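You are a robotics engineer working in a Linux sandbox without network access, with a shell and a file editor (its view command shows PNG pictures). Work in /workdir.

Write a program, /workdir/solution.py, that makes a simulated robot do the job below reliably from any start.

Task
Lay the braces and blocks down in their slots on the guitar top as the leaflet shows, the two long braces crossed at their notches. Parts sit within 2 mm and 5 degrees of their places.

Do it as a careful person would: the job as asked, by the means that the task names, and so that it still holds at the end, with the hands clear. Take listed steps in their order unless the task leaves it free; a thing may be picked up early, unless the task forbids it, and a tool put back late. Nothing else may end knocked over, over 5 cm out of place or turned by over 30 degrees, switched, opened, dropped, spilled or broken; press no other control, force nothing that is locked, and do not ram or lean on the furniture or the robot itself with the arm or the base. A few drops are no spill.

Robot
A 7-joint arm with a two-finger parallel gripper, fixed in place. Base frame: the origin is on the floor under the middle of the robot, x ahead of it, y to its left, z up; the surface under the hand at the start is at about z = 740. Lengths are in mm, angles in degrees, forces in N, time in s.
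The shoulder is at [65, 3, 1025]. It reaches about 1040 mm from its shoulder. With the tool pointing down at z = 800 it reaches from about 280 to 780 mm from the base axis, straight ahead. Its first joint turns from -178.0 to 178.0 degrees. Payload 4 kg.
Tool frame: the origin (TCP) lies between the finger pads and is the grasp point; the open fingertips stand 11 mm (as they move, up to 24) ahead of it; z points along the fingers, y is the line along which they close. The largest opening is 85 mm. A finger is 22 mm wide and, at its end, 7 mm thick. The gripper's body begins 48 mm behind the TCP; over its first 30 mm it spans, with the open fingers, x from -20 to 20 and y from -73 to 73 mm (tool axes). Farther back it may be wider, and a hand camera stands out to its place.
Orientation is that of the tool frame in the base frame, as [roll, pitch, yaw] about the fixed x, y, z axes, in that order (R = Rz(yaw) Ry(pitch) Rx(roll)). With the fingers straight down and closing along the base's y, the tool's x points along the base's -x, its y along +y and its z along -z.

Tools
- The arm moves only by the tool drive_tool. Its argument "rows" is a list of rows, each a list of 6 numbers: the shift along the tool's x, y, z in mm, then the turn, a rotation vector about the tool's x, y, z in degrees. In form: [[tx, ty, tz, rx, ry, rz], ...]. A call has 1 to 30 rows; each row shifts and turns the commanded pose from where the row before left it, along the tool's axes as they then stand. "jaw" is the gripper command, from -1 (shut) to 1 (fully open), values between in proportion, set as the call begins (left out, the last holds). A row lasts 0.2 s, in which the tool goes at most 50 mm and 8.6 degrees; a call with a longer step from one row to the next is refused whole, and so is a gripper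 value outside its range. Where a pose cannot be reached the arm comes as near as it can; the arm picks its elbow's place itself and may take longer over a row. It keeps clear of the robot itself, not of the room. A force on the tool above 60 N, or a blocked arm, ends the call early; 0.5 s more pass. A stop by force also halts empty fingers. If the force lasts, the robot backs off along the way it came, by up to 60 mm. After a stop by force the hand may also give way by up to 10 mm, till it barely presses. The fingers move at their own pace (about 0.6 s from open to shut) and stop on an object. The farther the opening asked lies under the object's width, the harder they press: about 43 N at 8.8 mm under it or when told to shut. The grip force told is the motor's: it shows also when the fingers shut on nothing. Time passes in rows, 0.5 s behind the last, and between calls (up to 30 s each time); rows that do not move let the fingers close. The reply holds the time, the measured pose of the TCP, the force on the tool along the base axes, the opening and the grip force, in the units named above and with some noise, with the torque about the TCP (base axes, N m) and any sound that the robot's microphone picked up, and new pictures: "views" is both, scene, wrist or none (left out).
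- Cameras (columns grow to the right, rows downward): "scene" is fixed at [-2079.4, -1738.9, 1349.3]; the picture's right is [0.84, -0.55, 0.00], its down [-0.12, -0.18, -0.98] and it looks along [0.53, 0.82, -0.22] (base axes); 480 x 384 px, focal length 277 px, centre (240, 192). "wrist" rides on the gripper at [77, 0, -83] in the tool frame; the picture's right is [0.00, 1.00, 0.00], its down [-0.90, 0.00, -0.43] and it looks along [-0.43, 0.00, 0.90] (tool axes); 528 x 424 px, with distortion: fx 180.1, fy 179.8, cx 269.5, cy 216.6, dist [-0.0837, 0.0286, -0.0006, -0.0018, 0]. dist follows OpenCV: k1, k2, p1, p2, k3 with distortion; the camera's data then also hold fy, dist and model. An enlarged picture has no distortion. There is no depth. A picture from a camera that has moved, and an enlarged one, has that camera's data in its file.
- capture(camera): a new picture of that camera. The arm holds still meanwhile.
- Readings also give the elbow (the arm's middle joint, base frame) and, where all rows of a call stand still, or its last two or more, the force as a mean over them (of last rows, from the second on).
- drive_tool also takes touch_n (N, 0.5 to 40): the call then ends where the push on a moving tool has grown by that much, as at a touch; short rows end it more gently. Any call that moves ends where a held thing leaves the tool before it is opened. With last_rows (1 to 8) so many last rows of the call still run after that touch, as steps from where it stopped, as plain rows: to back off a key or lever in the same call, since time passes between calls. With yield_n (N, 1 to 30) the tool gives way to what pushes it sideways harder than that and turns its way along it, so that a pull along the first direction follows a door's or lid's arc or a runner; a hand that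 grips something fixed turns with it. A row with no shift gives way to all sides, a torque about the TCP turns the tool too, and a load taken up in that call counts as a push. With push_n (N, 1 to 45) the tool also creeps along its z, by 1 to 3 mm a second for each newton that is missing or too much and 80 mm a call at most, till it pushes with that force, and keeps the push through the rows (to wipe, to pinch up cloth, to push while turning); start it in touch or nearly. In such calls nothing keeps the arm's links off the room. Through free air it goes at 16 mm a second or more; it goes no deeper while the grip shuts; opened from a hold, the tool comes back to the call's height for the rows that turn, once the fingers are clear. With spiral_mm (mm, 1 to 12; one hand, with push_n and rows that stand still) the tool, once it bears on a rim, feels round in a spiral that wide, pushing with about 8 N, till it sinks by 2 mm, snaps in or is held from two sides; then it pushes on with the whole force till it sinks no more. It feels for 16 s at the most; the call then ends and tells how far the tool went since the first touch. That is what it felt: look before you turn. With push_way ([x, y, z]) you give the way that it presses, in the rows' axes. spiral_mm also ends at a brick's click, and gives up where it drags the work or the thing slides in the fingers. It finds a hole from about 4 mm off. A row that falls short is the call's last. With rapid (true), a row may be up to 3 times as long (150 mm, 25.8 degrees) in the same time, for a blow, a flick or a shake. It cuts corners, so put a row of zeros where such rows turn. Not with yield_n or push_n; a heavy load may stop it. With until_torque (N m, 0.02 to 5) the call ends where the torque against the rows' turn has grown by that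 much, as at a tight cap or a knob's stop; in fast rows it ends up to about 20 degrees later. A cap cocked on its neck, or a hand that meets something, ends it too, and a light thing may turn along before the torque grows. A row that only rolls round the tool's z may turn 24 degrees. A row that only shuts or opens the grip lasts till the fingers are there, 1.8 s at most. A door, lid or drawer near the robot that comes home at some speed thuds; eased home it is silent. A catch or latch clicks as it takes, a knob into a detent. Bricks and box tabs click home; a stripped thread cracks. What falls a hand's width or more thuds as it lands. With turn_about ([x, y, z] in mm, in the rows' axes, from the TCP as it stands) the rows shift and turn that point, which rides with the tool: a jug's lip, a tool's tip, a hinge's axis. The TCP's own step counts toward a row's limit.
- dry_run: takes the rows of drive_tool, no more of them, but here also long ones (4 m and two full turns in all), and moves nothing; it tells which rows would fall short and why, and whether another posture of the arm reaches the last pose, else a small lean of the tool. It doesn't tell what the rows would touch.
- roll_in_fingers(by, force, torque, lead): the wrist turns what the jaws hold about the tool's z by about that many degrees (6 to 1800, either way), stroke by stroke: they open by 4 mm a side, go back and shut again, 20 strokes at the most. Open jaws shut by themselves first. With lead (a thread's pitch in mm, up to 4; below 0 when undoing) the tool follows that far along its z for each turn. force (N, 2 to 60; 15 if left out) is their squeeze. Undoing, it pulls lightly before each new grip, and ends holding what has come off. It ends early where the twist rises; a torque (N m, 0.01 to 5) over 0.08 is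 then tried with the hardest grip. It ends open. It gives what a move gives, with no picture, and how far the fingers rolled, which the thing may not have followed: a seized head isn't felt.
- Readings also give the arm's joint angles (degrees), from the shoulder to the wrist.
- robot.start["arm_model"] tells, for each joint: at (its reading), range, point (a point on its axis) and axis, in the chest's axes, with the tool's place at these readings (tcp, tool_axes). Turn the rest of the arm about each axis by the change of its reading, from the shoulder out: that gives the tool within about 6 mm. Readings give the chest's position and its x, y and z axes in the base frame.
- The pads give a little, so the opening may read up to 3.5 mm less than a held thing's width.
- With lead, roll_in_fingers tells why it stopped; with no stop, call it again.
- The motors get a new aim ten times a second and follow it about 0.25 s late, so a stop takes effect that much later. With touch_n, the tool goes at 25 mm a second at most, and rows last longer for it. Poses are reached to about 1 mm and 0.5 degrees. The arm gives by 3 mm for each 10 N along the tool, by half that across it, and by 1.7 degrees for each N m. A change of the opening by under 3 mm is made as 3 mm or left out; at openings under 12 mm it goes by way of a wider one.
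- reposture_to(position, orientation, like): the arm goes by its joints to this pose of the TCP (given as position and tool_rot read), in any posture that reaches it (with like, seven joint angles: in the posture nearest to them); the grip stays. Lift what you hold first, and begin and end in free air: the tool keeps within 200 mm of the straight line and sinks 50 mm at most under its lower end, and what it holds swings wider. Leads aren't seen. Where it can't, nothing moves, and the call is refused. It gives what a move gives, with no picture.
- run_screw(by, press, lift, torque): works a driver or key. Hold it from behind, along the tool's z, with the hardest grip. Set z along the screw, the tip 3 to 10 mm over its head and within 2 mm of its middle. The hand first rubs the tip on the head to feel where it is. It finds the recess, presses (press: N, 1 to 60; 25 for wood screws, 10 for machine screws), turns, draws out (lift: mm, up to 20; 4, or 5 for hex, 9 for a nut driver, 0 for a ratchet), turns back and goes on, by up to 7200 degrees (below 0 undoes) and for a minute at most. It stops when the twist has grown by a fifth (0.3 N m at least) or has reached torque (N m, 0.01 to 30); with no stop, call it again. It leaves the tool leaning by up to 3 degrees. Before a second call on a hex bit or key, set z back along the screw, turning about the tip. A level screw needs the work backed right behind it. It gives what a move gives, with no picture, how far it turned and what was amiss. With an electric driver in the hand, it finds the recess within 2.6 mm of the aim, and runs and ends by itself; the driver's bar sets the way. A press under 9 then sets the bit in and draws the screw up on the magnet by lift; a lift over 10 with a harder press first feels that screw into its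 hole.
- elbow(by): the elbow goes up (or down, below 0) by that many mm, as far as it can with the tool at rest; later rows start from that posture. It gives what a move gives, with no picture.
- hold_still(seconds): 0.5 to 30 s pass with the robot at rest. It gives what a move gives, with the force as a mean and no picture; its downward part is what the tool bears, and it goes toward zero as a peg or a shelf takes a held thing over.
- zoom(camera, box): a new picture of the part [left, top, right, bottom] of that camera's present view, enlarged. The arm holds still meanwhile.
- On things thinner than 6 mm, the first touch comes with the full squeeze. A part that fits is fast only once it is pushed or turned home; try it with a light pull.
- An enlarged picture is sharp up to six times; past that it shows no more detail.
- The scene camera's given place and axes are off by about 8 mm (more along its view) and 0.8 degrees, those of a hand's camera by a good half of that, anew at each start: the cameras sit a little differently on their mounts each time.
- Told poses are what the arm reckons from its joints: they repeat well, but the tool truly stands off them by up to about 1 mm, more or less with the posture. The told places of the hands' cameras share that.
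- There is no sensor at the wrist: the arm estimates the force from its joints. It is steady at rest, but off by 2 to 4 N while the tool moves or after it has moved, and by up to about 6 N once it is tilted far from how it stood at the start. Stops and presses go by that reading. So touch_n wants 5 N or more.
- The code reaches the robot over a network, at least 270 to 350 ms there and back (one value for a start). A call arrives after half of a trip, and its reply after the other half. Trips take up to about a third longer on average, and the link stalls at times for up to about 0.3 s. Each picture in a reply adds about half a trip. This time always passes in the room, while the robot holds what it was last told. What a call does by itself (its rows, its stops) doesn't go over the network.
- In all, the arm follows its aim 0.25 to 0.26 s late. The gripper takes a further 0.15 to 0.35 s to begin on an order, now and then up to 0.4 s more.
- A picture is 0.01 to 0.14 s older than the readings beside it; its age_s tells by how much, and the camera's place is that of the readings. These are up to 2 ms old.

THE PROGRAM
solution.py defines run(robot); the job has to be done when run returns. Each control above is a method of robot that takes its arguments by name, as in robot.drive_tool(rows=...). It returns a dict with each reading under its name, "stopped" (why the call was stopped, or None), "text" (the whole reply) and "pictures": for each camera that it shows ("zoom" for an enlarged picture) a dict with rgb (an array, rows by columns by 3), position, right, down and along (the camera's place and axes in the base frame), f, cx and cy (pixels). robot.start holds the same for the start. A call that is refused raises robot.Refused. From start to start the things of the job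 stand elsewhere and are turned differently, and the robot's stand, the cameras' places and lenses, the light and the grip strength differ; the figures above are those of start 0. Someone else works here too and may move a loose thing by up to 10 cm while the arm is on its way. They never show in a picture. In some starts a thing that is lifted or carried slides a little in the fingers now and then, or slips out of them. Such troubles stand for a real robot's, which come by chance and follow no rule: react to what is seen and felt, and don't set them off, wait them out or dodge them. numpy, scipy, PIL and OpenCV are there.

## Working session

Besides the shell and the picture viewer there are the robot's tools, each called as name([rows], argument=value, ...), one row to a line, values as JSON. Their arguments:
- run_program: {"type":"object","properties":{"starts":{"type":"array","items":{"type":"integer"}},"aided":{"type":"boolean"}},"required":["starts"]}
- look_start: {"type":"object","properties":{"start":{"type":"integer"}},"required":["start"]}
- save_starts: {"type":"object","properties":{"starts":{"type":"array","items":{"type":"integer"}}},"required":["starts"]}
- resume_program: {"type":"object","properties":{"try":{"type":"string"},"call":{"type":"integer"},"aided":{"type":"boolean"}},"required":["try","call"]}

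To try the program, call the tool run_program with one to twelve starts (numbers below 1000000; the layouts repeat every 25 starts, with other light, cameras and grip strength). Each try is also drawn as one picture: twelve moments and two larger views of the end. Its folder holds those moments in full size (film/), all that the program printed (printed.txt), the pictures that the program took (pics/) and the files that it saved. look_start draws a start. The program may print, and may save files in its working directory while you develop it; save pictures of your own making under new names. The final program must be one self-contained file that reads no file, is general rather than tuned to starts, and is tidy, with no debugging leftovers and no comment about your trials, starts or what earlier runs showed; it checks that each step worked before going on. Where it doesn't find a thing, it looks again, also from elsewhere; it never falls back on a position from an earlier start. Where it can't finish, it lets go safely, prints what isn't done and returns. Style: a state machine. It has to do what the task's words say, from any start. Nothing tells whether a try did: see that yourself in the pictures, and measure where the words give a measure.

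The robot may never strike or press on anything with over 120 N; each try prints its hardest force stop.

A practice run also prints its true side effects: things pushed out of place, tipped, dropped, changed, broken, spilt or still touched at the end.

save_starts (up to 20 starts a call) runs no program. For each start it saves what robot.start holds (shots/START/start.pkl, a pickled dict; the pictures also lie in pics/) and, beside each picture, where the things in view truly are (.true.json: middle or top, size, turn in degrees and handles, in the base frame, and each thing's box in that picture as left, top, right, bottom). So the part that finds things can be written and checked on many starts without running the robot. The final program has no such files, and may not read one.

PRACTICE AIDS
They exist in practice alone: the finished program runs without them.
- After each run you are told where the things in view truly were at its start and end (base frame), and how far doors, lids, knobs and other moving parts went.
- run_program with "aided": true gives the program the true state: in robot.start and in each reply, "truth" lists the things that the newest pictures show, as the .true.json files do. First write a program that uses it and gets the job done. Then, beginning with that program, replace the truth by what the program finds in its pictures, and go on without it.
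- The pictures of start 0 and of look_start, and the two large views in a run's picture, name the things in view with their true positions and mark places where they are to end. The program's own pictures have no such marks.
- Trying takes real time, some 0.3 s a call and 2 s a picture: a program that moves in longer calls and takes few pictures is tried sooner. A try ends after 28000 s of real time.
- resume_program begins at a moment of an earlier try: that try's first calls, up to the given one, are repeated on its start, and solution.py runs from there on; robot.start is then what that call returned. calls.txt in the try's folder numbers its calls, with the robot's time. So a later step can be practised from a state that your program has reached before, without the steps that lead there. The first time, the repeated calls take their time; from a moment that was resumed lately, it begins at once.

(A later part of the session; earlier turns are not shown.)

View /workdir/pics/a.png

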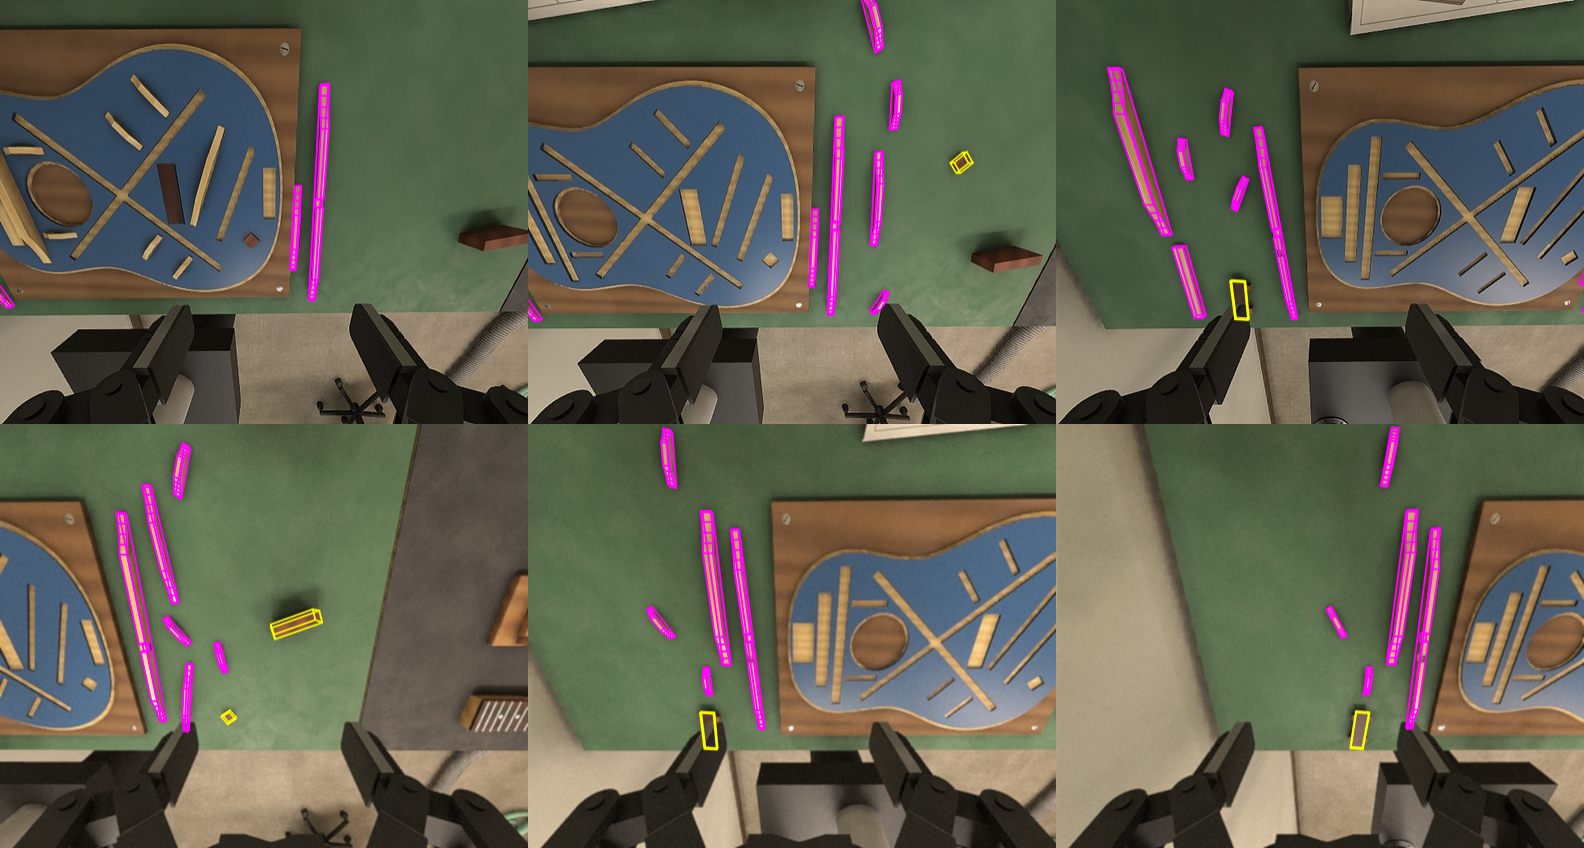

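```bash
cd /workdir/dev; wc -l p*.py devlog.py dl.py; cat mk.sh; cat p1_geo.py p2_vis.py
```

```text
  226 p1_geo.py
  240 p2_vis.py
   46 p2b_fit.py
  136 p3_arm.py
  188 p4_scene.py
  227 p5_plan.py
  340 p6_job.py
   28 devlog.py
   25 dl.py
 1456 total
cd /workdir/dev; cat p1_geo.py p2_vis.py p2b_fit.py p3_arm.py p4_scene.py $(ls p5_plan.py p6_job.py 2>/dev/null) > lib.py
cat lib.py devlog.py > ../solution.py
"""Lay the braces and blocks into the template on the guitar top, in the leaflet's order.

The hand camera is calibrated on the template.  Each part is then found on the bench, gripped,
measured in the fingers, lined up over its slot, felt home, let go and looked at again.
Lengths are in mm, angles in degrees, poses are 4 x 4 matrices in the base frame.
"""
import collections
import functools
import itertools

import cv2
import numpy as np
from scipy.ndimage import gaussian_filter1d, map_coordinates
from scipy.spatial import ConvexHull
from scipy.spatial.transform import Rotation

# ------------------------------------------------------------------ the kit
# Board frame: origin on the bench under the mat's middle, x away from the robot, y to the neck.
BENCH_Z = 740.0
BOARD_HALF, BOARD_SHIFT, BOARD_TOP = (160.0, 223.0), 2.5, 12.0
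MAT_TOP, SLOT_FLOOR, SLOT_PLAY = 18.0, 15.0, 0.8
MAT_OUTLINE = [(-202.5, 0), (-200, 36), (-190, 75), (-170, 107), (-150, 123), (-120, 136),
               (-90, 140), (-60, 138), (-30, 130), (0, 117), (30, 104), (55, 100), (80, 102),
               (110, 106), (135, 108), (160, 102), (180, 87), (195, 66), (203, 42), (206, 0)]
SOUND_HOLE = (0.0, 82.0, 41.0)
NOTCH_AT, NOTCH_WIDTH = 15.0, 10.8
REST_HEIGHT = 10.0
LEAFLET_HALF, LEAFLET_RIDGE, LEAFLET_HEIGHT = (96.5, 210.0), 48.0, 265.0

# kind: length, width, height, length and end height of the scallops, colour
KINDS = {
    "flat strip": (130, 16, 8, 0, 0, "light"),
    "square cleat": (17, 17, 7, 0, 0, "dark"),
    "bridge plate": (74, 22, 4, 0, 0, "dark"),
    "short brace": (46, 7, 11, 13.8, 4.7, "light"),
    "thick brace": (190, 12, 17, 45, 4.7, "light"),
    "tone bar": (125, 8, 13, 37.5, 4.7, "light"),
    "long lower brace": (290, 9, 16, 45, 4.7, "light"),
    "long upper brace": (290, 9, 16, 45, 4.7, "light"),
    "tail block": (62, 15, 40, 0, 0, "dark"),
    "neck block": (55, 28, 40, 0, 0, "dark"),
}
LOWER, UPPER, PLATE = "long lower brace", "long upper brace", "bridge plate"

# The slots in the leaflet's order: kind, x, y, heading (for a long brace, towards its notch).
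SLOTS = [
    ("flat strip", 0.0, 162.0, 0), ("square cleat", -62.1, -162.8, 45), (PLATE, 0.0, -61.6, 0),
    ("short brace", -52.0, 103.3, 90), ("short brace", 52.0, 103.3, 90),
    ("short brace", -71.0, -20.6, -42), ("short brace", 71.0, -20.6, 42),
    ("short brace", -103.1, -58.6, -42), ("short brace", 103.1, -58.6, 42),
    ("thick brace", 0.0, 138.1, 0), ("tone bar", 18.0, -108.7, -24), ("tone bar", -4.0, -142.7, -24),
    (LOWER, 10.1, -7.9, 132), (UPPER, -10.1, -7.9, 48),
    ("tail block", 0.0, -188.7, 0), ("neck block", 0.0, 189.7, 0),
]

# ------------------------------------------------------------------ the robot
UPPER_ARM, FOREARM, HAND_LENGTH = 421.0, 314.4, 309.5
CAMERA_PLACE, CAMERA_TILT = (76.7, 0.0, -83.5), 25.5
FINGER_HALF, FINGER_THICK = 11.0, 7.5
PICTURE_SIZE = (528, 424)
RELEASE = 6.0


# ------------------------------------------------------------------ poses
def pose(place=(0, 0, 0), yaw=0.0, pitch=0.0, roll=0.0):
    angles = np.radians([yaw, pitch, roll])
    (cy, cp, cr), (sy, sp, sr) = np.cos(angles), np.sin(angles)
    return np.array([[cy * cp, cy * sp * sr - sy * cr, cy * sp * cr + sy * sr, place[0]],
                     [sy * cp, sy * sp * sr + cy * cr, sy * sp * cr - cy * sr, place[1]],
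                     [-sp, cp * sr, cp * cr, place[2]], [0, 0, 0, 1]])


def twist(six):
    """The pose for a shift and a rotation vector."""
    out = np.eye(4)
    out[:3, :3] = cv2.Rodrigues(np.radians(np.asarray(six[3:6], float)))[0]
    out[:3, 3] = six[:3]
    return out


def untwist(T):
    return np.r_[T[:3, 3], Rotation.from_matrix(T[:3, :3]).as_rotvec(degrees=True)]


def inv(T):
    return np.linalg.inv(T)


def apply(T, points):
    return np.asarray(points, float) @ T[:3, :3].T + T[:3, 3]


def heading(T):
    return float(np.degrees(np.arctan2(T[1, 0], T[0, 0])))


def wrap(angle, period=360.0):
    return (angle + period / 2) % period - period / 2


def shifted(T, by):
    out = T.copy()
    out[:3, 3] += by
    return out


def raised(T, by):
    return shifted(T, (0, 0, by))


def moved(T, six):
    """T shifted along, and turned about its own origin in, the base axes."""
    out = shifted(T, six[:3])
    out[:3, :3] = twist(six)[:3, :3] @ T[:3, :3]
    return out


FLIP = np.diag([1.0, -1.0, -1.0, 1.0])
MOUNT = pose(CAMERA_PLACE, pitch=-CAMERA_TILT) @ pose(yaw=90)


def hand(place, yaw, lean=0.0, roll=0.0):
    """Fingers down, the camera on the side `yaw`; they lean towards that side by `lean`."""
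    return pose(place, yaw, -lean, roll) @ FLIP


def hand_angles(T):
    yaw, pitch, roll = Rotation.from_matrix((T @ FLIP)[:3, :3]).as_euler("ZYX", degrees=True)
    return yaw, -pitch, roll


def aimed(target, yaw, lean, distance):
    """The hand's pose that has `target` on the camera's axis at that distance."""
    T = hand((0, 0, 0), yaw, lean)
    return shifted(T, np.asarray(target, float) - apply(T @ MOUNT, (0, 0, distance)))


def tip_length(opening):
    return float(np.interp(opening, [0, 13, 26, 43, 65, 85], [24.3, 24.4, 24.0, 22.3, 18.1, 11.2]))


def solve(residuals, x0, sigma, prior=None, scale=1.0, rounds=4):
    """Robust Gauss-Newton; x is drawn towards `prior` with the spreads `sigma`."""
    x, sigma = np.array(x0, float), np.asarray(sigma, float)
    prior = np.zeros_like(x) if prior is None else prior
    for _ in range(rounds):
        r = residuals(x)
        J = np.stack([(residuals(x + d) - r) / 0.01 for d in 0.01 * np.eye(len(x))], 1)
        w = 1 / (1 + (r / scale) ** 2) / scale ** 2
        x -= np.linalg.solve(J.T @ (J * w[:, None]) + np.diag(sigma ** -2.0),
                             J.T @ (w * r) + (x - prior) / sigma ** 2)
    return x


# ------------------------------------------------------------------ solids
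def corners(low, high):
    return np.array(list(itertools.product(*zip(low, high))), float)


class Shape:
    """A profile in x and z, drawn out along y.  The origin is the middle of its foot."""

    def __init__(self, kind):
        self.length, self.width, self.height, scallop, end, self.colour = KINDS[kind]
        half, top = self.length / 2, self.height
        rise = [(half - scallop * t, end + (top - end) * t ** 1.5) for t in np.linspace(0, 1, 5)]
        rise = rise if scallop else [(half, top)]
        left, right = NOTCH_AT - NOTCH_WIDTH / 2, NOTCH_AT + NOTCH_WIDTH / 2
        under = [(left, 0), (left, top / 2), (right, top / 2), (right, 0)] if kind == UPPER else []
        over = [(right, top), (right, top / 2), (left, top / 2), (left, top)] if kind == LOWER else []
        self.profile = np.array([(-half, 0)] + under + [(half, 0)] + rise + over
                                + [(-x, z) for x, z in rise[::-1]], float)
        self.rise = np.array(rise[::-1]).T
        self.size = np.array([self.length, self.width, self.height], float)
        self.corners = corners((-half, -self.width / 2, 0), (half, self.width / 2, top))
        sides = [np.insert(self.profile, 1, s * self.width / 2, axis=1) for s in (-1, 1)]
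        count = len(self.profile)
        self.faces = sides + [np.array([sides[0][i - 1], sides[0][i], sides[1][i], sides[1][i - 1]])
                              for i in range(count)]
        self.vertices = np.vstack(sides)
        self._sample_edges(sides)

    def top(self, x):
        return float(np.interp(abs(x), *self.rise))

    def _sample_edges(self, sides):
        """Points on the convex edges, each with its direction and its two faces' normals."""
        steps = np.roll(sides[0], -1, 0) - sides[0]
        normals = np.cross((0, -1, 0), steps) * -1
        normals /= np.linalg.norm(normals, axis=1)[:, None]
        edges = []
        for i, normal in enumerate(normals):
            for side, sign in zip(sides, (-1, 1)):
                edges.append((side[i], side[i] + steps[i], normal, (0, sign, 0)))
            if normals[i - 1] @ steps[i] < -0.2 * np.linalg.norm(steps[i]):
                edges.append((sides[0][i], sides[1][i], normals[i - 1], normal))
        rows = []
        for a, b, first, second in edges:
            length = np.linalg.norm(b - a)
            count = int(np.ceil(length / (1.0 if length < 30 else 2.5)))
            rows += [np.r_[a + (b - a) * t / length, (b - a) / length, first, second]
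                     for t in (np.arange(count) + 0.5) * length / count if 0.7 < t < length - 0.7]
        self.points, self.tangents, self.first, self.second = np.split(np.array(rows), 4, axis=1)


SHAPES = {kind: Shape(kind) for kind in KINDS}
REST_BARS = [corners((x - 5, -17, 0), (x + 5, 17, REST_HEIGHT)) for x in (-22.5, 22.5)]
REST_BARS.append(corners((-22, -10, 0), (22, 10, 4)))
LEAFLET = np.vstack([corners((-LEAFLET_HALF[0], -LEAFLET_HALF[1], 0), (*LEAFLET_HALF, 4)),
                     corners((LEAFLET_RIDGE, -LEAFLET_HALF[1], 0), (LEAFLET_RIDGE + 10, LEAFLET_HALF[1], LEAFLET_HEIGHT))])


def finger_solids(opening, margin=0.0):
    """The gripper as convex point sets in the tool frame."""
    tip, gap, m = tip_length(opening), opening / 2, margin
    solids = [corners((-20 - m, -45 - m, -85), (20 + m, 45 + m, -48 + m))]
    for s in (-1, 1):
        solids.append(corners((-FINGER_HALF - m, s * (gap - m), tip - 40),
                              (FINGER_HALF + m, s * (gap + FINGER_THICK + m), tip + m)))
        solids.append(np.vstack([
            corners((-14 - m, s * (gap + 3 - m), tip - 24), (14 + m, s * (gap + 12 + m), tip - 16 + m)),
            corners((-20 - m, s * (gap + 1 - m), tip - 50), (20 + m, s * (gap + 30 + m), tip - 38)),
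            corners((-20 - m, s * 5, -85), (20 + m, s * (max(gap + 32, 58) + m), -70))]))
    return solids


# ------------------------------------------------------------------ pictures
class View:
    """A picture of the hand camera, with the camera's pose corrected by `mount_error`."""

    def __init__(self, picture, opening, mount_error):
        self.rgb = np.asarray(picture["rgb"], np.float32)
        self.focal = np.array([picture["f"], picture.get("fy", picture["f"])], float)
        self.centre = np.array([picture["cx"], picture["cy"]], float) - 0.5
        self.dist = np.asarray(picture.get("dist", np.zeros(5)), float)
        u, _, vt = np.linalg.svd(np.array([picture[k] for k in ("right", "down", "along")], float).T)
        told = np.eye(4)
        told[:3, :3], told[:3, 3] = u @ vt, picture["position"]
        self.tool, self.opening = told @ inv(MOUNT), opening
        self.correct(mount_error)
        red, green, blue = np.moveaxis(cv2.GaussianBlur(self.rgb, (0, 0), 0.8), 2, 0)
        self.warm, self.yellow = red - green, red - blue
        self.woodiness = self.warm / (red + green + 10)
        self.blueness = (blue - np.maximum(red, green)) / (blue + green + 10)
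        self.paleness = blue / (red + 5)
        self.brightness = green

    def correct(self, mount_error):
        self.camera = self.tool @ MOUNT @ twist(mount_error)
        self.eye = self.camera[:3, 3]

    def project(self, points, camera=None):
        camera = self.camera if camera is None else camera
        local = (np.asarray(points, float) - camera[:3, 3]) @ camera[:3, :3]
        flat = local[..., :2] / np.maximum(local[..., 2:], 2.0)
        if self.dist.any():
            k1, k2, p1, p2 = self.dist[:4]
            x, y = flat[..., 0], flat[..., 1]
            r = np.minimum(x * x + y * y, 5.0)
            gain = 1 + k1 * r + k2 * r * r
            flat = np.stack([x * gain + 2 * p1 * x * y + p2 * (r + 2 * x * x),
                             y * gain + 2 * p2 * x * y + p1 * (r + 2 * y * y)], -1)
        return np.clip(flat * self.focal + self.centre, -2e4, 2e4)

    def onto_level(self, pixels, z):
        """Where the rays of these pixels meet the height z."""
        flat = (np.asarray(pixels, float).reshape(-1, 2) - self.centre) / self.focal
        if self.dist.any():
            flat = cv2.undistortPoints(flat[:, None], np.eye(3), self.dist)[:, 0]
        rays = np.c_[flat, np.ones(len(flat))] @ self.camera[:3, :3].T
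        return self.eye + rays * ((z - self.eye[2]) / np.minimum(rays[:, 2:], -0.05))

    def on_level(self, z):
        rows, cols = self.warm.shape
        return self.onto_level(np.stack(np.meshgrid(np.arange(cols), np.arange(rows)), -1), z)

    def inside(self, pixels, margin=0.0):
        rows, cols = self.warm.shape
        return ((pixels >= margin) & (pixels <= np.array([cols, rows]) - 1 - margin)).all(-1)

    def faces(self, points):
        """Whether a solid lies ahead of the camera."""
        return ((points - self.eye) @ self.camera[:3, 2]).mean() > 10

    def sample(self, image, pixels):
        return map_coordinates(image, [pixels[..., 1], pixels[..., 0]], order=1, mode="nearest")

    def lookup(self, mask, pixels):
        rows, cols = mask.shape
        at = np.clip(np.rint(pixels), 0, (cols - 1, rows - 1)).astype(int)
        return mask[at[..., 1], at[..., 0]]

    def paint(self, solids=(), faces=(), grow=0):
        """The mask of convex point sets and of flat polygons, given in the base frame."""
        mask = np.zeros(self.warm.shape, np.uint8)
        for points in solids:
            if self.dist.any():
                points = (points[:, None] + (points[None] - points[:, None])
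                          * np.array([0, 0.25, 0.5])[:, None, None, None]).reshape(-1, 3)
            hull = cv2.convexHull(np.rint(self.project(points) * 16).astype(np.int32))
            cv2.fillConvexPoly(mask, hull, 1, cv2.LINE_8, 4)
        for points in faces:
            cv2.fillPoly(mask, [np.rint(self.project(points) * 16).astype(np.int32)], 1, cv2.LINE_8, 4)
        if grow:
            mask = cv2.dilate(mask, np.ones((2 * grow + 1,) * 2, np.uint8))
        return mask > 0

    def paint_part(self, kind, T, grow=0):
        return self.paint(faces=[apply(T, face) for face in SHAPES[kind].faces], grow=grow)

    def fingers(self, margin=2.0):
        return self.paint([apply(self.tool, s) for s in finger_solids(self.opening, margin)])

    def edge_frames(self, points, tangents, outwards):
        """Pixels of edge points, their outward normals and the pixels per mm across the edge."""
        pixels = self.project(points)
        along = self.project(points + 0.1 * tangents) - pixels
        normals = along[:, ::-1] * (1, -1) / (np.linalg.norm(along, axis=1)[:, None] + 1e-9)
        side = ((self.project(points + 0.1 * outwards) - pixels) * normals).sum(1)
        zoom = self.focal[0] / np.maximum((points - self.eye) @ self.camera[:3, 2], 2.0)
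        return pixels, normals * np.where(side < 0, -1, 1)[:, None], zoom

    def find_edges(self, image, pixels, normals, reach):
        """The steepest fall of `image` along each normal: how far off it is, and how steep."""
        span = float(np.max(reach)) + 3
        steps = np.arange(-span, span + 0.25, 0.5)
        line = pixels[:, None] + normals[:, None] * steps[:, None]
        aside = normals[:, None, ::-1] * (1.5, -1.5)
        profile = sum(self.sample(image, line + k * aside) for k in (-1, 0, 1)) / 3
        fall = -2 * gaussian_filter1d(profile, 1.6, order=1, axis=1, mode="nearest")
        peak = (fall >= np.roll(fall, 1, 1)) & (fall > np.roll(fall, -1, 1))
        nearness = 1 - 0.5 * (steps / reach[:, None]) ** 2
        rated = np.where(peak & (nearness >= 0.5), fall * nearness, 0)
        best, rows = np.clip(rated.argmax(1), 1, len(steps) - 2), np.arange(len(pixels))
        a, b, c = fall[rows, best - 1], fall[rows, best], fall[rows, best + 1]
        offset = steps[best] + 0.5 * np.clip(0.5 * (a - c) / np.minimum(a - 2 * b + c, -1e-6), -1, 1)
        return offset, np.where(rated[rows, best] > 0, b, 0)


# ------------------------------------------------------------------ the template in a picture
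def slot_pose(board, slot):
    _, x, y, angle = SLOTS[slot]
    return board @ pose((x, y, SLOT_FLOOR), angle)


def slot_outline(slot):
    return apply(slot_pose(np.eye(4), slot), SHAPES[SLOTS[slot][0]].corners[[0, 2, 6, 4]])


def slot_rims():
    """Points on the slots' rims in the board frame, with direction, outward normal and slot."""
    rows = []
    for slot, (kind, *_) in enumerate(SLOTS):
        T, half = slot_pose(np.eye(4), slot), SHAPES[kind].size[:2] / 2 + SLOT_PLAY
        for axis, sign in itertools.product((0, 1), (-1, 1)):
            out, along, span = sign * np.eye(3)[axis], np.eye(3)[1 - axis], half[1 - axis] - 2
            for t in np.linspace(-span, span, max(4, int(span * 0.7))):
                if kind not in (LOWER, UPPER) or axis == 0 or abs(t - NOTCH_AT) > 9:
                    point = apply(T, out * half[axis] + along * t + (0, 0, MAT_TOP - SLOT_FLOOR))
                    rows.append(np.r_[point, T[:3, :3] @ along, T[:3, :3] @ out, slot])
    rows = np.array(rows)
    return rows[:, :3], rows[:, 3:6], rows[:, 6:9], rows[:, 9].astype(int)


RIM, RIM_ALONG, RIM_OUT, RIM_SLOT = slot_rims()
MAT_POLYGON = np.array([(x, y, MAT_TOP) for y, x in MAT_OUTLINE]
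                       + [(-x, y, MAT_TOP) for y, x in MAT_OUTLINE[-2:0:-1]])
MAT_BOUTS = [MAT_POLYGON[MAT_POLYGON[:, 1] <= 55], MAT_POLYGON[MAT_POLYGON[:, 1] >= 55]]
BOARD_BOX = corners((-BOARD_HALF[0], BOARD_SHIFT - BOARD_HALF[1], 0),
                    (BOARD_HALF[0], BOARD_SHIFT + BOARD_HALF[1], BOARD_TOP))


def rim_marks(view, board, hidden, reach):
    """The floors' borders that the view shows: board points, found pixels, normals, share found."""
    far_wall = ((apply(inv(board), view.eye) - RIM) * RIM_OUT).sum(1) < 0
    points = RIM - np.outer(far_wall, (0, 0, MAT_TOP - SLOT_FLOOR))
    turn = board[:3, :3].T
    pixels, normals, zoom = view.edge_frames(apply(board, points), RIM_ALONG @ turn, RIM_OUT @ turn)
    seen = view.inside(pixels, 6) & ~view.lookup(hidden, pixels)
    seen &= (view.eye[2] - board[2, 3]) > 0.45 * np.linalg.norm(apply(board, points) - view.eye, axis=1)
    points, pixels, normals, zoom = points[seen], pixels[seen], normals[seen], zoom[seen]
    if len(points) < 10:
        return points[:0], pixels[:0], normals[:0], 0.0
    offset, steep = view.find_edges(view.yellow, pixels, normals, np.maximum(reach * zoom, 1.5))
    pixels = pixels + normals * offset[:, None]
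    beyond = pixels + normals * np.maximum(2.5, 1.2 * zoom)[:, None]
    good = (steep > max(3.0, 0.3 * np.median(steep))) & (view.sample(view.yellow, beyond) < 0)
    return points[good], pixels[good], normals[good], float(good.mean())


def blue_patch(view):
    """The points of the largest blue patch at the mat's height, and whether it is seen whole."""
    fingers = view.fingers(4)
    blue = (view.blueness > 0.05) & (view.brightness > 35) & ~fingers
    blue = cv2.morphologyEx(blue.astype(np.uint8), cv2.MORPH_OPEN, np.ones((3, 3), np.uint8))
    blue = cv2.morphologyEx(blue, cv2.MORPH_CLOSE, np.ones((15, 15), np.uint8))
    best = None
    for outline in cv2.findContours(blue, cv2.RETR_EXTERNAL, cv2.CHAIN_APPROX_NONE)[0]:
        points = view.onto_level(outline[:, 0], BENCH_Z + MAT_TOP)[:, :2].astype(np.float32)
        area = cv2.contourArea(points)
        if 15e3 < area < 140e3 and np.hypot(*points.mean(0)) < 950 and (best is None or area > best[0]):
            best = area, points
    return None if best is None else best[1]


def place_template(view, guess, shift, turn):
    """The board's pose near `guess` at which the mat and its slots match the view best."""
    grid = np.stack(np.meshgrid(np.arange(-280, 281, 2.0), np.arange(-280, 281, 2.0), indexing="ij"), -1)
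    pixels = view.project(apply(guess, np.dstack([grid, np.full(grid.shape[:2], MAT_TOP)])))
    known = view.inside(pixels) & ~view.lookup(view.fingers(4), pixels)
    seen = np.where(known, np.clip(view.sample(view.blueness, pixels) / 0.08, -1, 1), 0).astype(np.float32)
    edge, best = int(shift / 2), (-np.inf, None)
    for angle in turn:
        T, model = pose(yaw=angle), np.zeros(seen.shape, np.float32)
        polygons = [(MAT_POLYGON * (1.15, 1.1, 1), -1.0), (MAT_POLYGON, 0.5)]
        polygons += [(slot_outline(slot), -2.0) for slot in range(len(SLOTS))]
        for points, value in polygons:
            cv2.fillPoly(model, [np.rint((apply(T, points)[:, 1::-1] + 280) * 8).astype(np.int32)],
                         value, cv2.LINE_8, 4)
        match = cv2.matchTemplate(cv2.copyMakeBorder(seen, *[edge] * 4, cv2.BORDER_CONSTANT), model, cv2.TM_CCORR)
        _, score, _, (col, row) = cv2.minMaxLoc(match)
        if score > best[0]:
            best = score, guess @ pose((2.0 * (row - edge), 2.0 * (col - edge), 0), angle)
    return best[1]


def calibrate(views, boards, level):
    """The board's pose at this level and the camera's mount error, from rough board poses."""
    marks = []
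    for view, board in zip(views, boards):
        view.correct(np.zeros(6))
        marks.append(register(view, board, view.fingers(6), (8, 8, 10, 1, 1, 2), (4, 3, 2, 1))[1])
    x = np.zeros(9 + 3 * len(views))

    def board_of(x):
        return boards[0] @ pose((x[6], x[7], level - boards[0][2, 3]), x[8])

    def residuals(x):
        out = []
        for i, (view, (points, pixels, normals, _)) in enumerate(zip(views, marks)):
            camera = shifted(view.tool @ MOUNT @ twist(x[:6]), x[9 + 3 * i:12 + 3 * i])
            out.append(((view.project(apply(board_of(x), points), camera) - pixels) * normals).sum(1))
        return np.concatenate(out)

    sigma = [10] * 3 + [1] * 3 + [30, 30, 5] + [0.08] * 3 * len(views)
    for scale in (10.0, 2.0, 0.6):
        x = solve(residuals, x, sigma, scale=scale, rounds=3)
    for view in views:
        view.correct(x[:6])
    good = min(m[3] for m in marks) > 0.6 and np.median(np.abs(residuals(x))) < 0.6
    return (board_of(x), x[:6]) if good else None


def register(view, board, hidden, sigma, reaches):
    """Where the board lies as this view sees it, with the marks that tell so."""
    x, marks = np.zeros(6), None
    pivot = pose(view.onto_level(view.centre, board[2, 3] + MAT_TOP)[0])
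    local = inv(pivot) @ board
    for reach in reaches:
        marks = points, pixels, normals, _ = rim_marks(view, moved(pivot, x) @ local, hidden, reach)
        if len(points) >= 10:
            x = solve(lambda y: ((view.project(apply(moved(pivot, y) @ local, points)) - pixels)
                                 * normals).sum(1), x, sigma, scale=0.6 * reach, rounds=3)
    return moved(pivot, x) @ local, marks
```

```bash
cd /workdir/dev; cat p2b_fit.py p3_arm.py
```

```text
# ------------------------------------------------------------------ a part in a picture
ON_BENCH = (8, 8, 1e-3, 1e-3, 1e-3, 8)


def outline(view, kind, T, hidden, above=-1.0):
    """The part's silhouette, where the view shows it: part points, pixels, normals, scale."""
    shape = SHAPES[kind]
    sight = apply(inv(T), view.eye) - shape.points
    rim = ((sight * shape.first).sum(1) > 0) != ((sight * shape.second).sum(1) > 0)
    rim &= shape.points[:, 2] > above
    points, turn = shape.points[rim], T[:3, :3].T
    pixels, normals, zoom = view.edge_frames(apply(T, points), shape.tangents[rim] @ turn,
                                             (shape.first + shape.second)[rim] @ turn)
    keep = view.inside(pixels, 5) & ~view.lookup(view.paint_part(kind, T), pixels + 3 * normals)
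    keep &= ~view.lookup(hidden, pixels + 2 * normals) & ~view.lookup(hidden, pixels - normals)
    return points[keep], pixels[keep], normals[keep], zoom[keep]


def fit_part(sights, kind, T, sigma=ON_BENCH, reaches=(4, 2.5, 1.5, 1), above=-1.0):
    """Pull the part's silhouette onto the edges of wood.  `sights` holds (view, hidden) pairs.

    Gives the pose, and the share of the silhouette that has an edge on it."""
    x, share = np.zeros(6), 0.0
    for reach in reaches:
        marks, total = [], 0
        for view, hidden in sights:
            points, pixels, normals, zoom = outline(view, kind, T @ twist(x), hidden, above)
            total += len(points)
            if len(points):
                offset, steep = view.find_edges(view.warm, pixels, normals, np.maximum(reach * zoom, 2.0))
                good = steep > max(1.5, 0.2 * np.median(steep))
                pixels = pixels + normals * offset[:, None]
                marks.append((view, points[good], pixels[good], normals[good], zoom[good]))

        def residuals(y):
            at = T @ twist(y)
            return np.concatenate([((view.project(apply(at, points)) - pixels) * normals).sum(1)
                                   / np.maximum(1.0, 0.25 * zoom) for view, points, pixels, normals, zoom in marks])

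        if sum(len(m[1]) for m in marks) < 8:
            return T, 0.0
        x = solve(residuals, x, sigma, scale=0.7 * reach, rounds=3)
        share = float((np.abs(residuals(x)) < 1.6).sum() / total)
    return T @ twist(x), share


# ------------------------------------------------------------------ the arm
class Blocked(Exception):
    """A move that cannot be made, or that was stopped on its way."""


class Arm:
    """Moves the tool to poses, and keeps track of the pose that is commanded."""

    def __init__(self, robot):
        self.robot = robot
        self.shoulder = np.array(robot.start["chest position"], float)
        self.shoulder[:2] += robot.start["arm_model"]["point"][0][:2]
        self.mount_error = np.zeros(6)
        self.biases = []
        self.note(robot.start)
        self.command = self.tool

    def note(self, reply):
        self.reply, self.opening = reply, float(reply["opening"])
        roll, pitch, yaw = reply["tool_rot"]
        bias = np.mean(self.biases[-12:], 0) if self.biases else 0.0
        self.tool = pose(np.array(reply["position"], float) + bias, yaw, pitch, roll)
        return reply

    # -------------------------------------------------------------- reach
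    def bearing(self, T):
        wrist = apply(T, (0, 0, -HAND_LENGTH)) - self.shoulder
        return float(np.degrees(np.arctan2(wrist[1], wrist[0])))

    def joints(self, T):
        """Stretch from shoulder to wrist, and the last two joints, with the elbow up."""
        wrist = T[:3, 3] - HAND_LENGTH * T[:3, 2] - self.shoulder
        stretch, out = np.linalg.norm(wrist), np.hypot(wrist[0], wrist[1])
        dip = np.arccos(np.clip((stretch ** 2 + FOREARM ** 2 - UPPER_ARM ** 2) / (2 * stretch * FOREARM), -1, 1))
        slope = np.arctan2(wrist[2], out) - dip
        forearm = np.r_[wrist[:2] / out * np.cos(slope), np.sin(slope)] @ T[:3, :3]
        return stretch, np.degrees(np.arccos(forearm[2])), np.degrees(np.arctan2(forearm[1], forearm[0]))

    def reaches(self, T, slack=0.0):
        stretch, bend, spin = self.joints(T)
        return 255 + slack < stretch < 729 - slack and 8 < bend < 114 - slack / 3 and abs(spin) < 166 - slack

    # -------------------------------------------------------------- moves
    def path(self, goals, speed=45.0, start=None, turn=8.0):
        """Poses one row apart through the goals, never turning the wrist through its stop."""
        def numbers(T):
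            yaw, lean, roll = hand_angles(T)
            return np.r_[T[:3, 3], self.bearing(T) + wrap(yaw - self.bearing(T)), lean, roll]

        poses, here = [], numbers(self.command if start is None else start)
        for goal in goals:
            change = numbers(goal) - here
            if np.abs(change).max() < 0.2 and goal is not goals[-1]:
                continue
            need = max(np.linalg.norm(change[:3]) / speed, np.abs(change[3:]).sum() / turn, 1e-6)
            ramp = np.arange(1, int(np.ceil(need)) + (3 if need > 1 else 1))
            steps = np.minimum(np.minimum(ramp, ramp[::-1]), 2.0)
            for part in np.cumsum(steps) / steps.sum():
                at = here + change * part
                poses.append(hand(at[:3], *at[3:]))
            here = here + change
        return poses

    def rows(self, poses):
        chain = [self.command] + list(poses)
        return [untwist(inv(a) @ b).round(4).tolist() for a, b in zip(chain, chain[1:])]

    def drive(self, poses, **options):
        """Run the poses as rows.  Tells whether the robot ended the call early."""
        for first in range(0, len(poses), 30):
            chunk = poses[first:first + 30]
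            reply = self.note(self.robot.drive_tool(rows=self.rows(chunk), **options))
            self.command = self.tool if reply["stopped"] else chunk[-1]
            if reply["stopped"]:
                return True
        return False

    def move(self, *goals, speed=45.0, **options):
        """Go through free air.  Raises Blocked where the arm does not get there."""
        poses = self.path(goals, speed)
        for first in range(0, len(poses), 30):
            chunk = poses[first:first + 30]
            stopped = self.drive(chunk, **options)
            miss = untwist(inv(chunk[-1]) @ self.tool)
            self.command = self.tool
            if stopped or np.linalg.norm(miss[:3]) > 15 or np.linalg.norm(miss[3:]) > 3:
                raise Blocked(self.reply["stopped"] or "the arm fell short of a pose")

    def trust(self, share):
        """Take that share of the difference between command and reading for a lasting one."""
        self.command = self.command @ twist(share * untwist(inv(self.command) @ self.tool))

    def descend(self, goal, heights):
        """Come down on the goal by stages, averaging out the arm's errors.  Tells of a touch."""
        for stage, height in enumerate(heights):
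            if self.feel(raised(goal, height), 7, 5):
                return True
            self.trust(1 / (stage + 1))
        return False

    def set_jaws(self, opening, rows=2):
        self.drive([self.command] * rows, jaw=jaw_for(opening))

    def feel(self, goal, force=6.0, step=2.0):
        """Creep to the goal, and tell whether a touch ended that."""
        return self.drive(self.path([goal], step), touch_n=force)

    def unwind(self, T):
        """Go by the joints to T, into the posture with the elbow up and the wrist mid-range."""
        roll, pitch, yaw = Rotation.from_matrix(T[:3, :3]).as_euler("xyz", degrees=True)
        like = [self.bearing(T), 15, 0, 85, 0, 75, float(self.joints(T)[2])]
        self.note(self.robot.reposture_to(position=T[:3, 3].tolist(), orientation=[roll, pitch, yaw], like=like))
        self.command = self.tool

    # -------------------------------------------------------------- pictures
    def look(self, points=None, box=None):
        """An enlarged picture that takes in these points, or this box of the camera's view."""
        if points is not None:
            pixels = View(dict(self.robot.start["pictures"]["wrist"], rgb=np.zeros((2, 2, 3))), 0, np.zeros(6)
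                          ).project(points, self.tool @ MOUNT @ twist(self.mount_error))
            box = np.r_[pixels.min(0), pixels.max(0)]
        size = np.array(PICTURE_SIZE, float)
        low, high = np.clip(box[:2], 0, size), np.clip(box[2:], 0, size)
        half = size * np.clip(((high - low) / size).max(), 1 / 6, 1) / 2
        middle = np.clip((low + high) / 2, half, size - half)
        reply = self.robot.zoom(camera="wrist", box=[int(round(v)) for v in np.r_[middle - half, middle + half]])
        view = View(reply["pictures"]["zoom"], self.opening, self.mount_error)
        self.biases.append(view.tool[:3, 3] - np.array(self.reply["position"], float))
        self.tool = view.tool
        return view


def jaw_for(opening):
    return float(np.clip(opening / 42.5 - 1, -1, 1))
```

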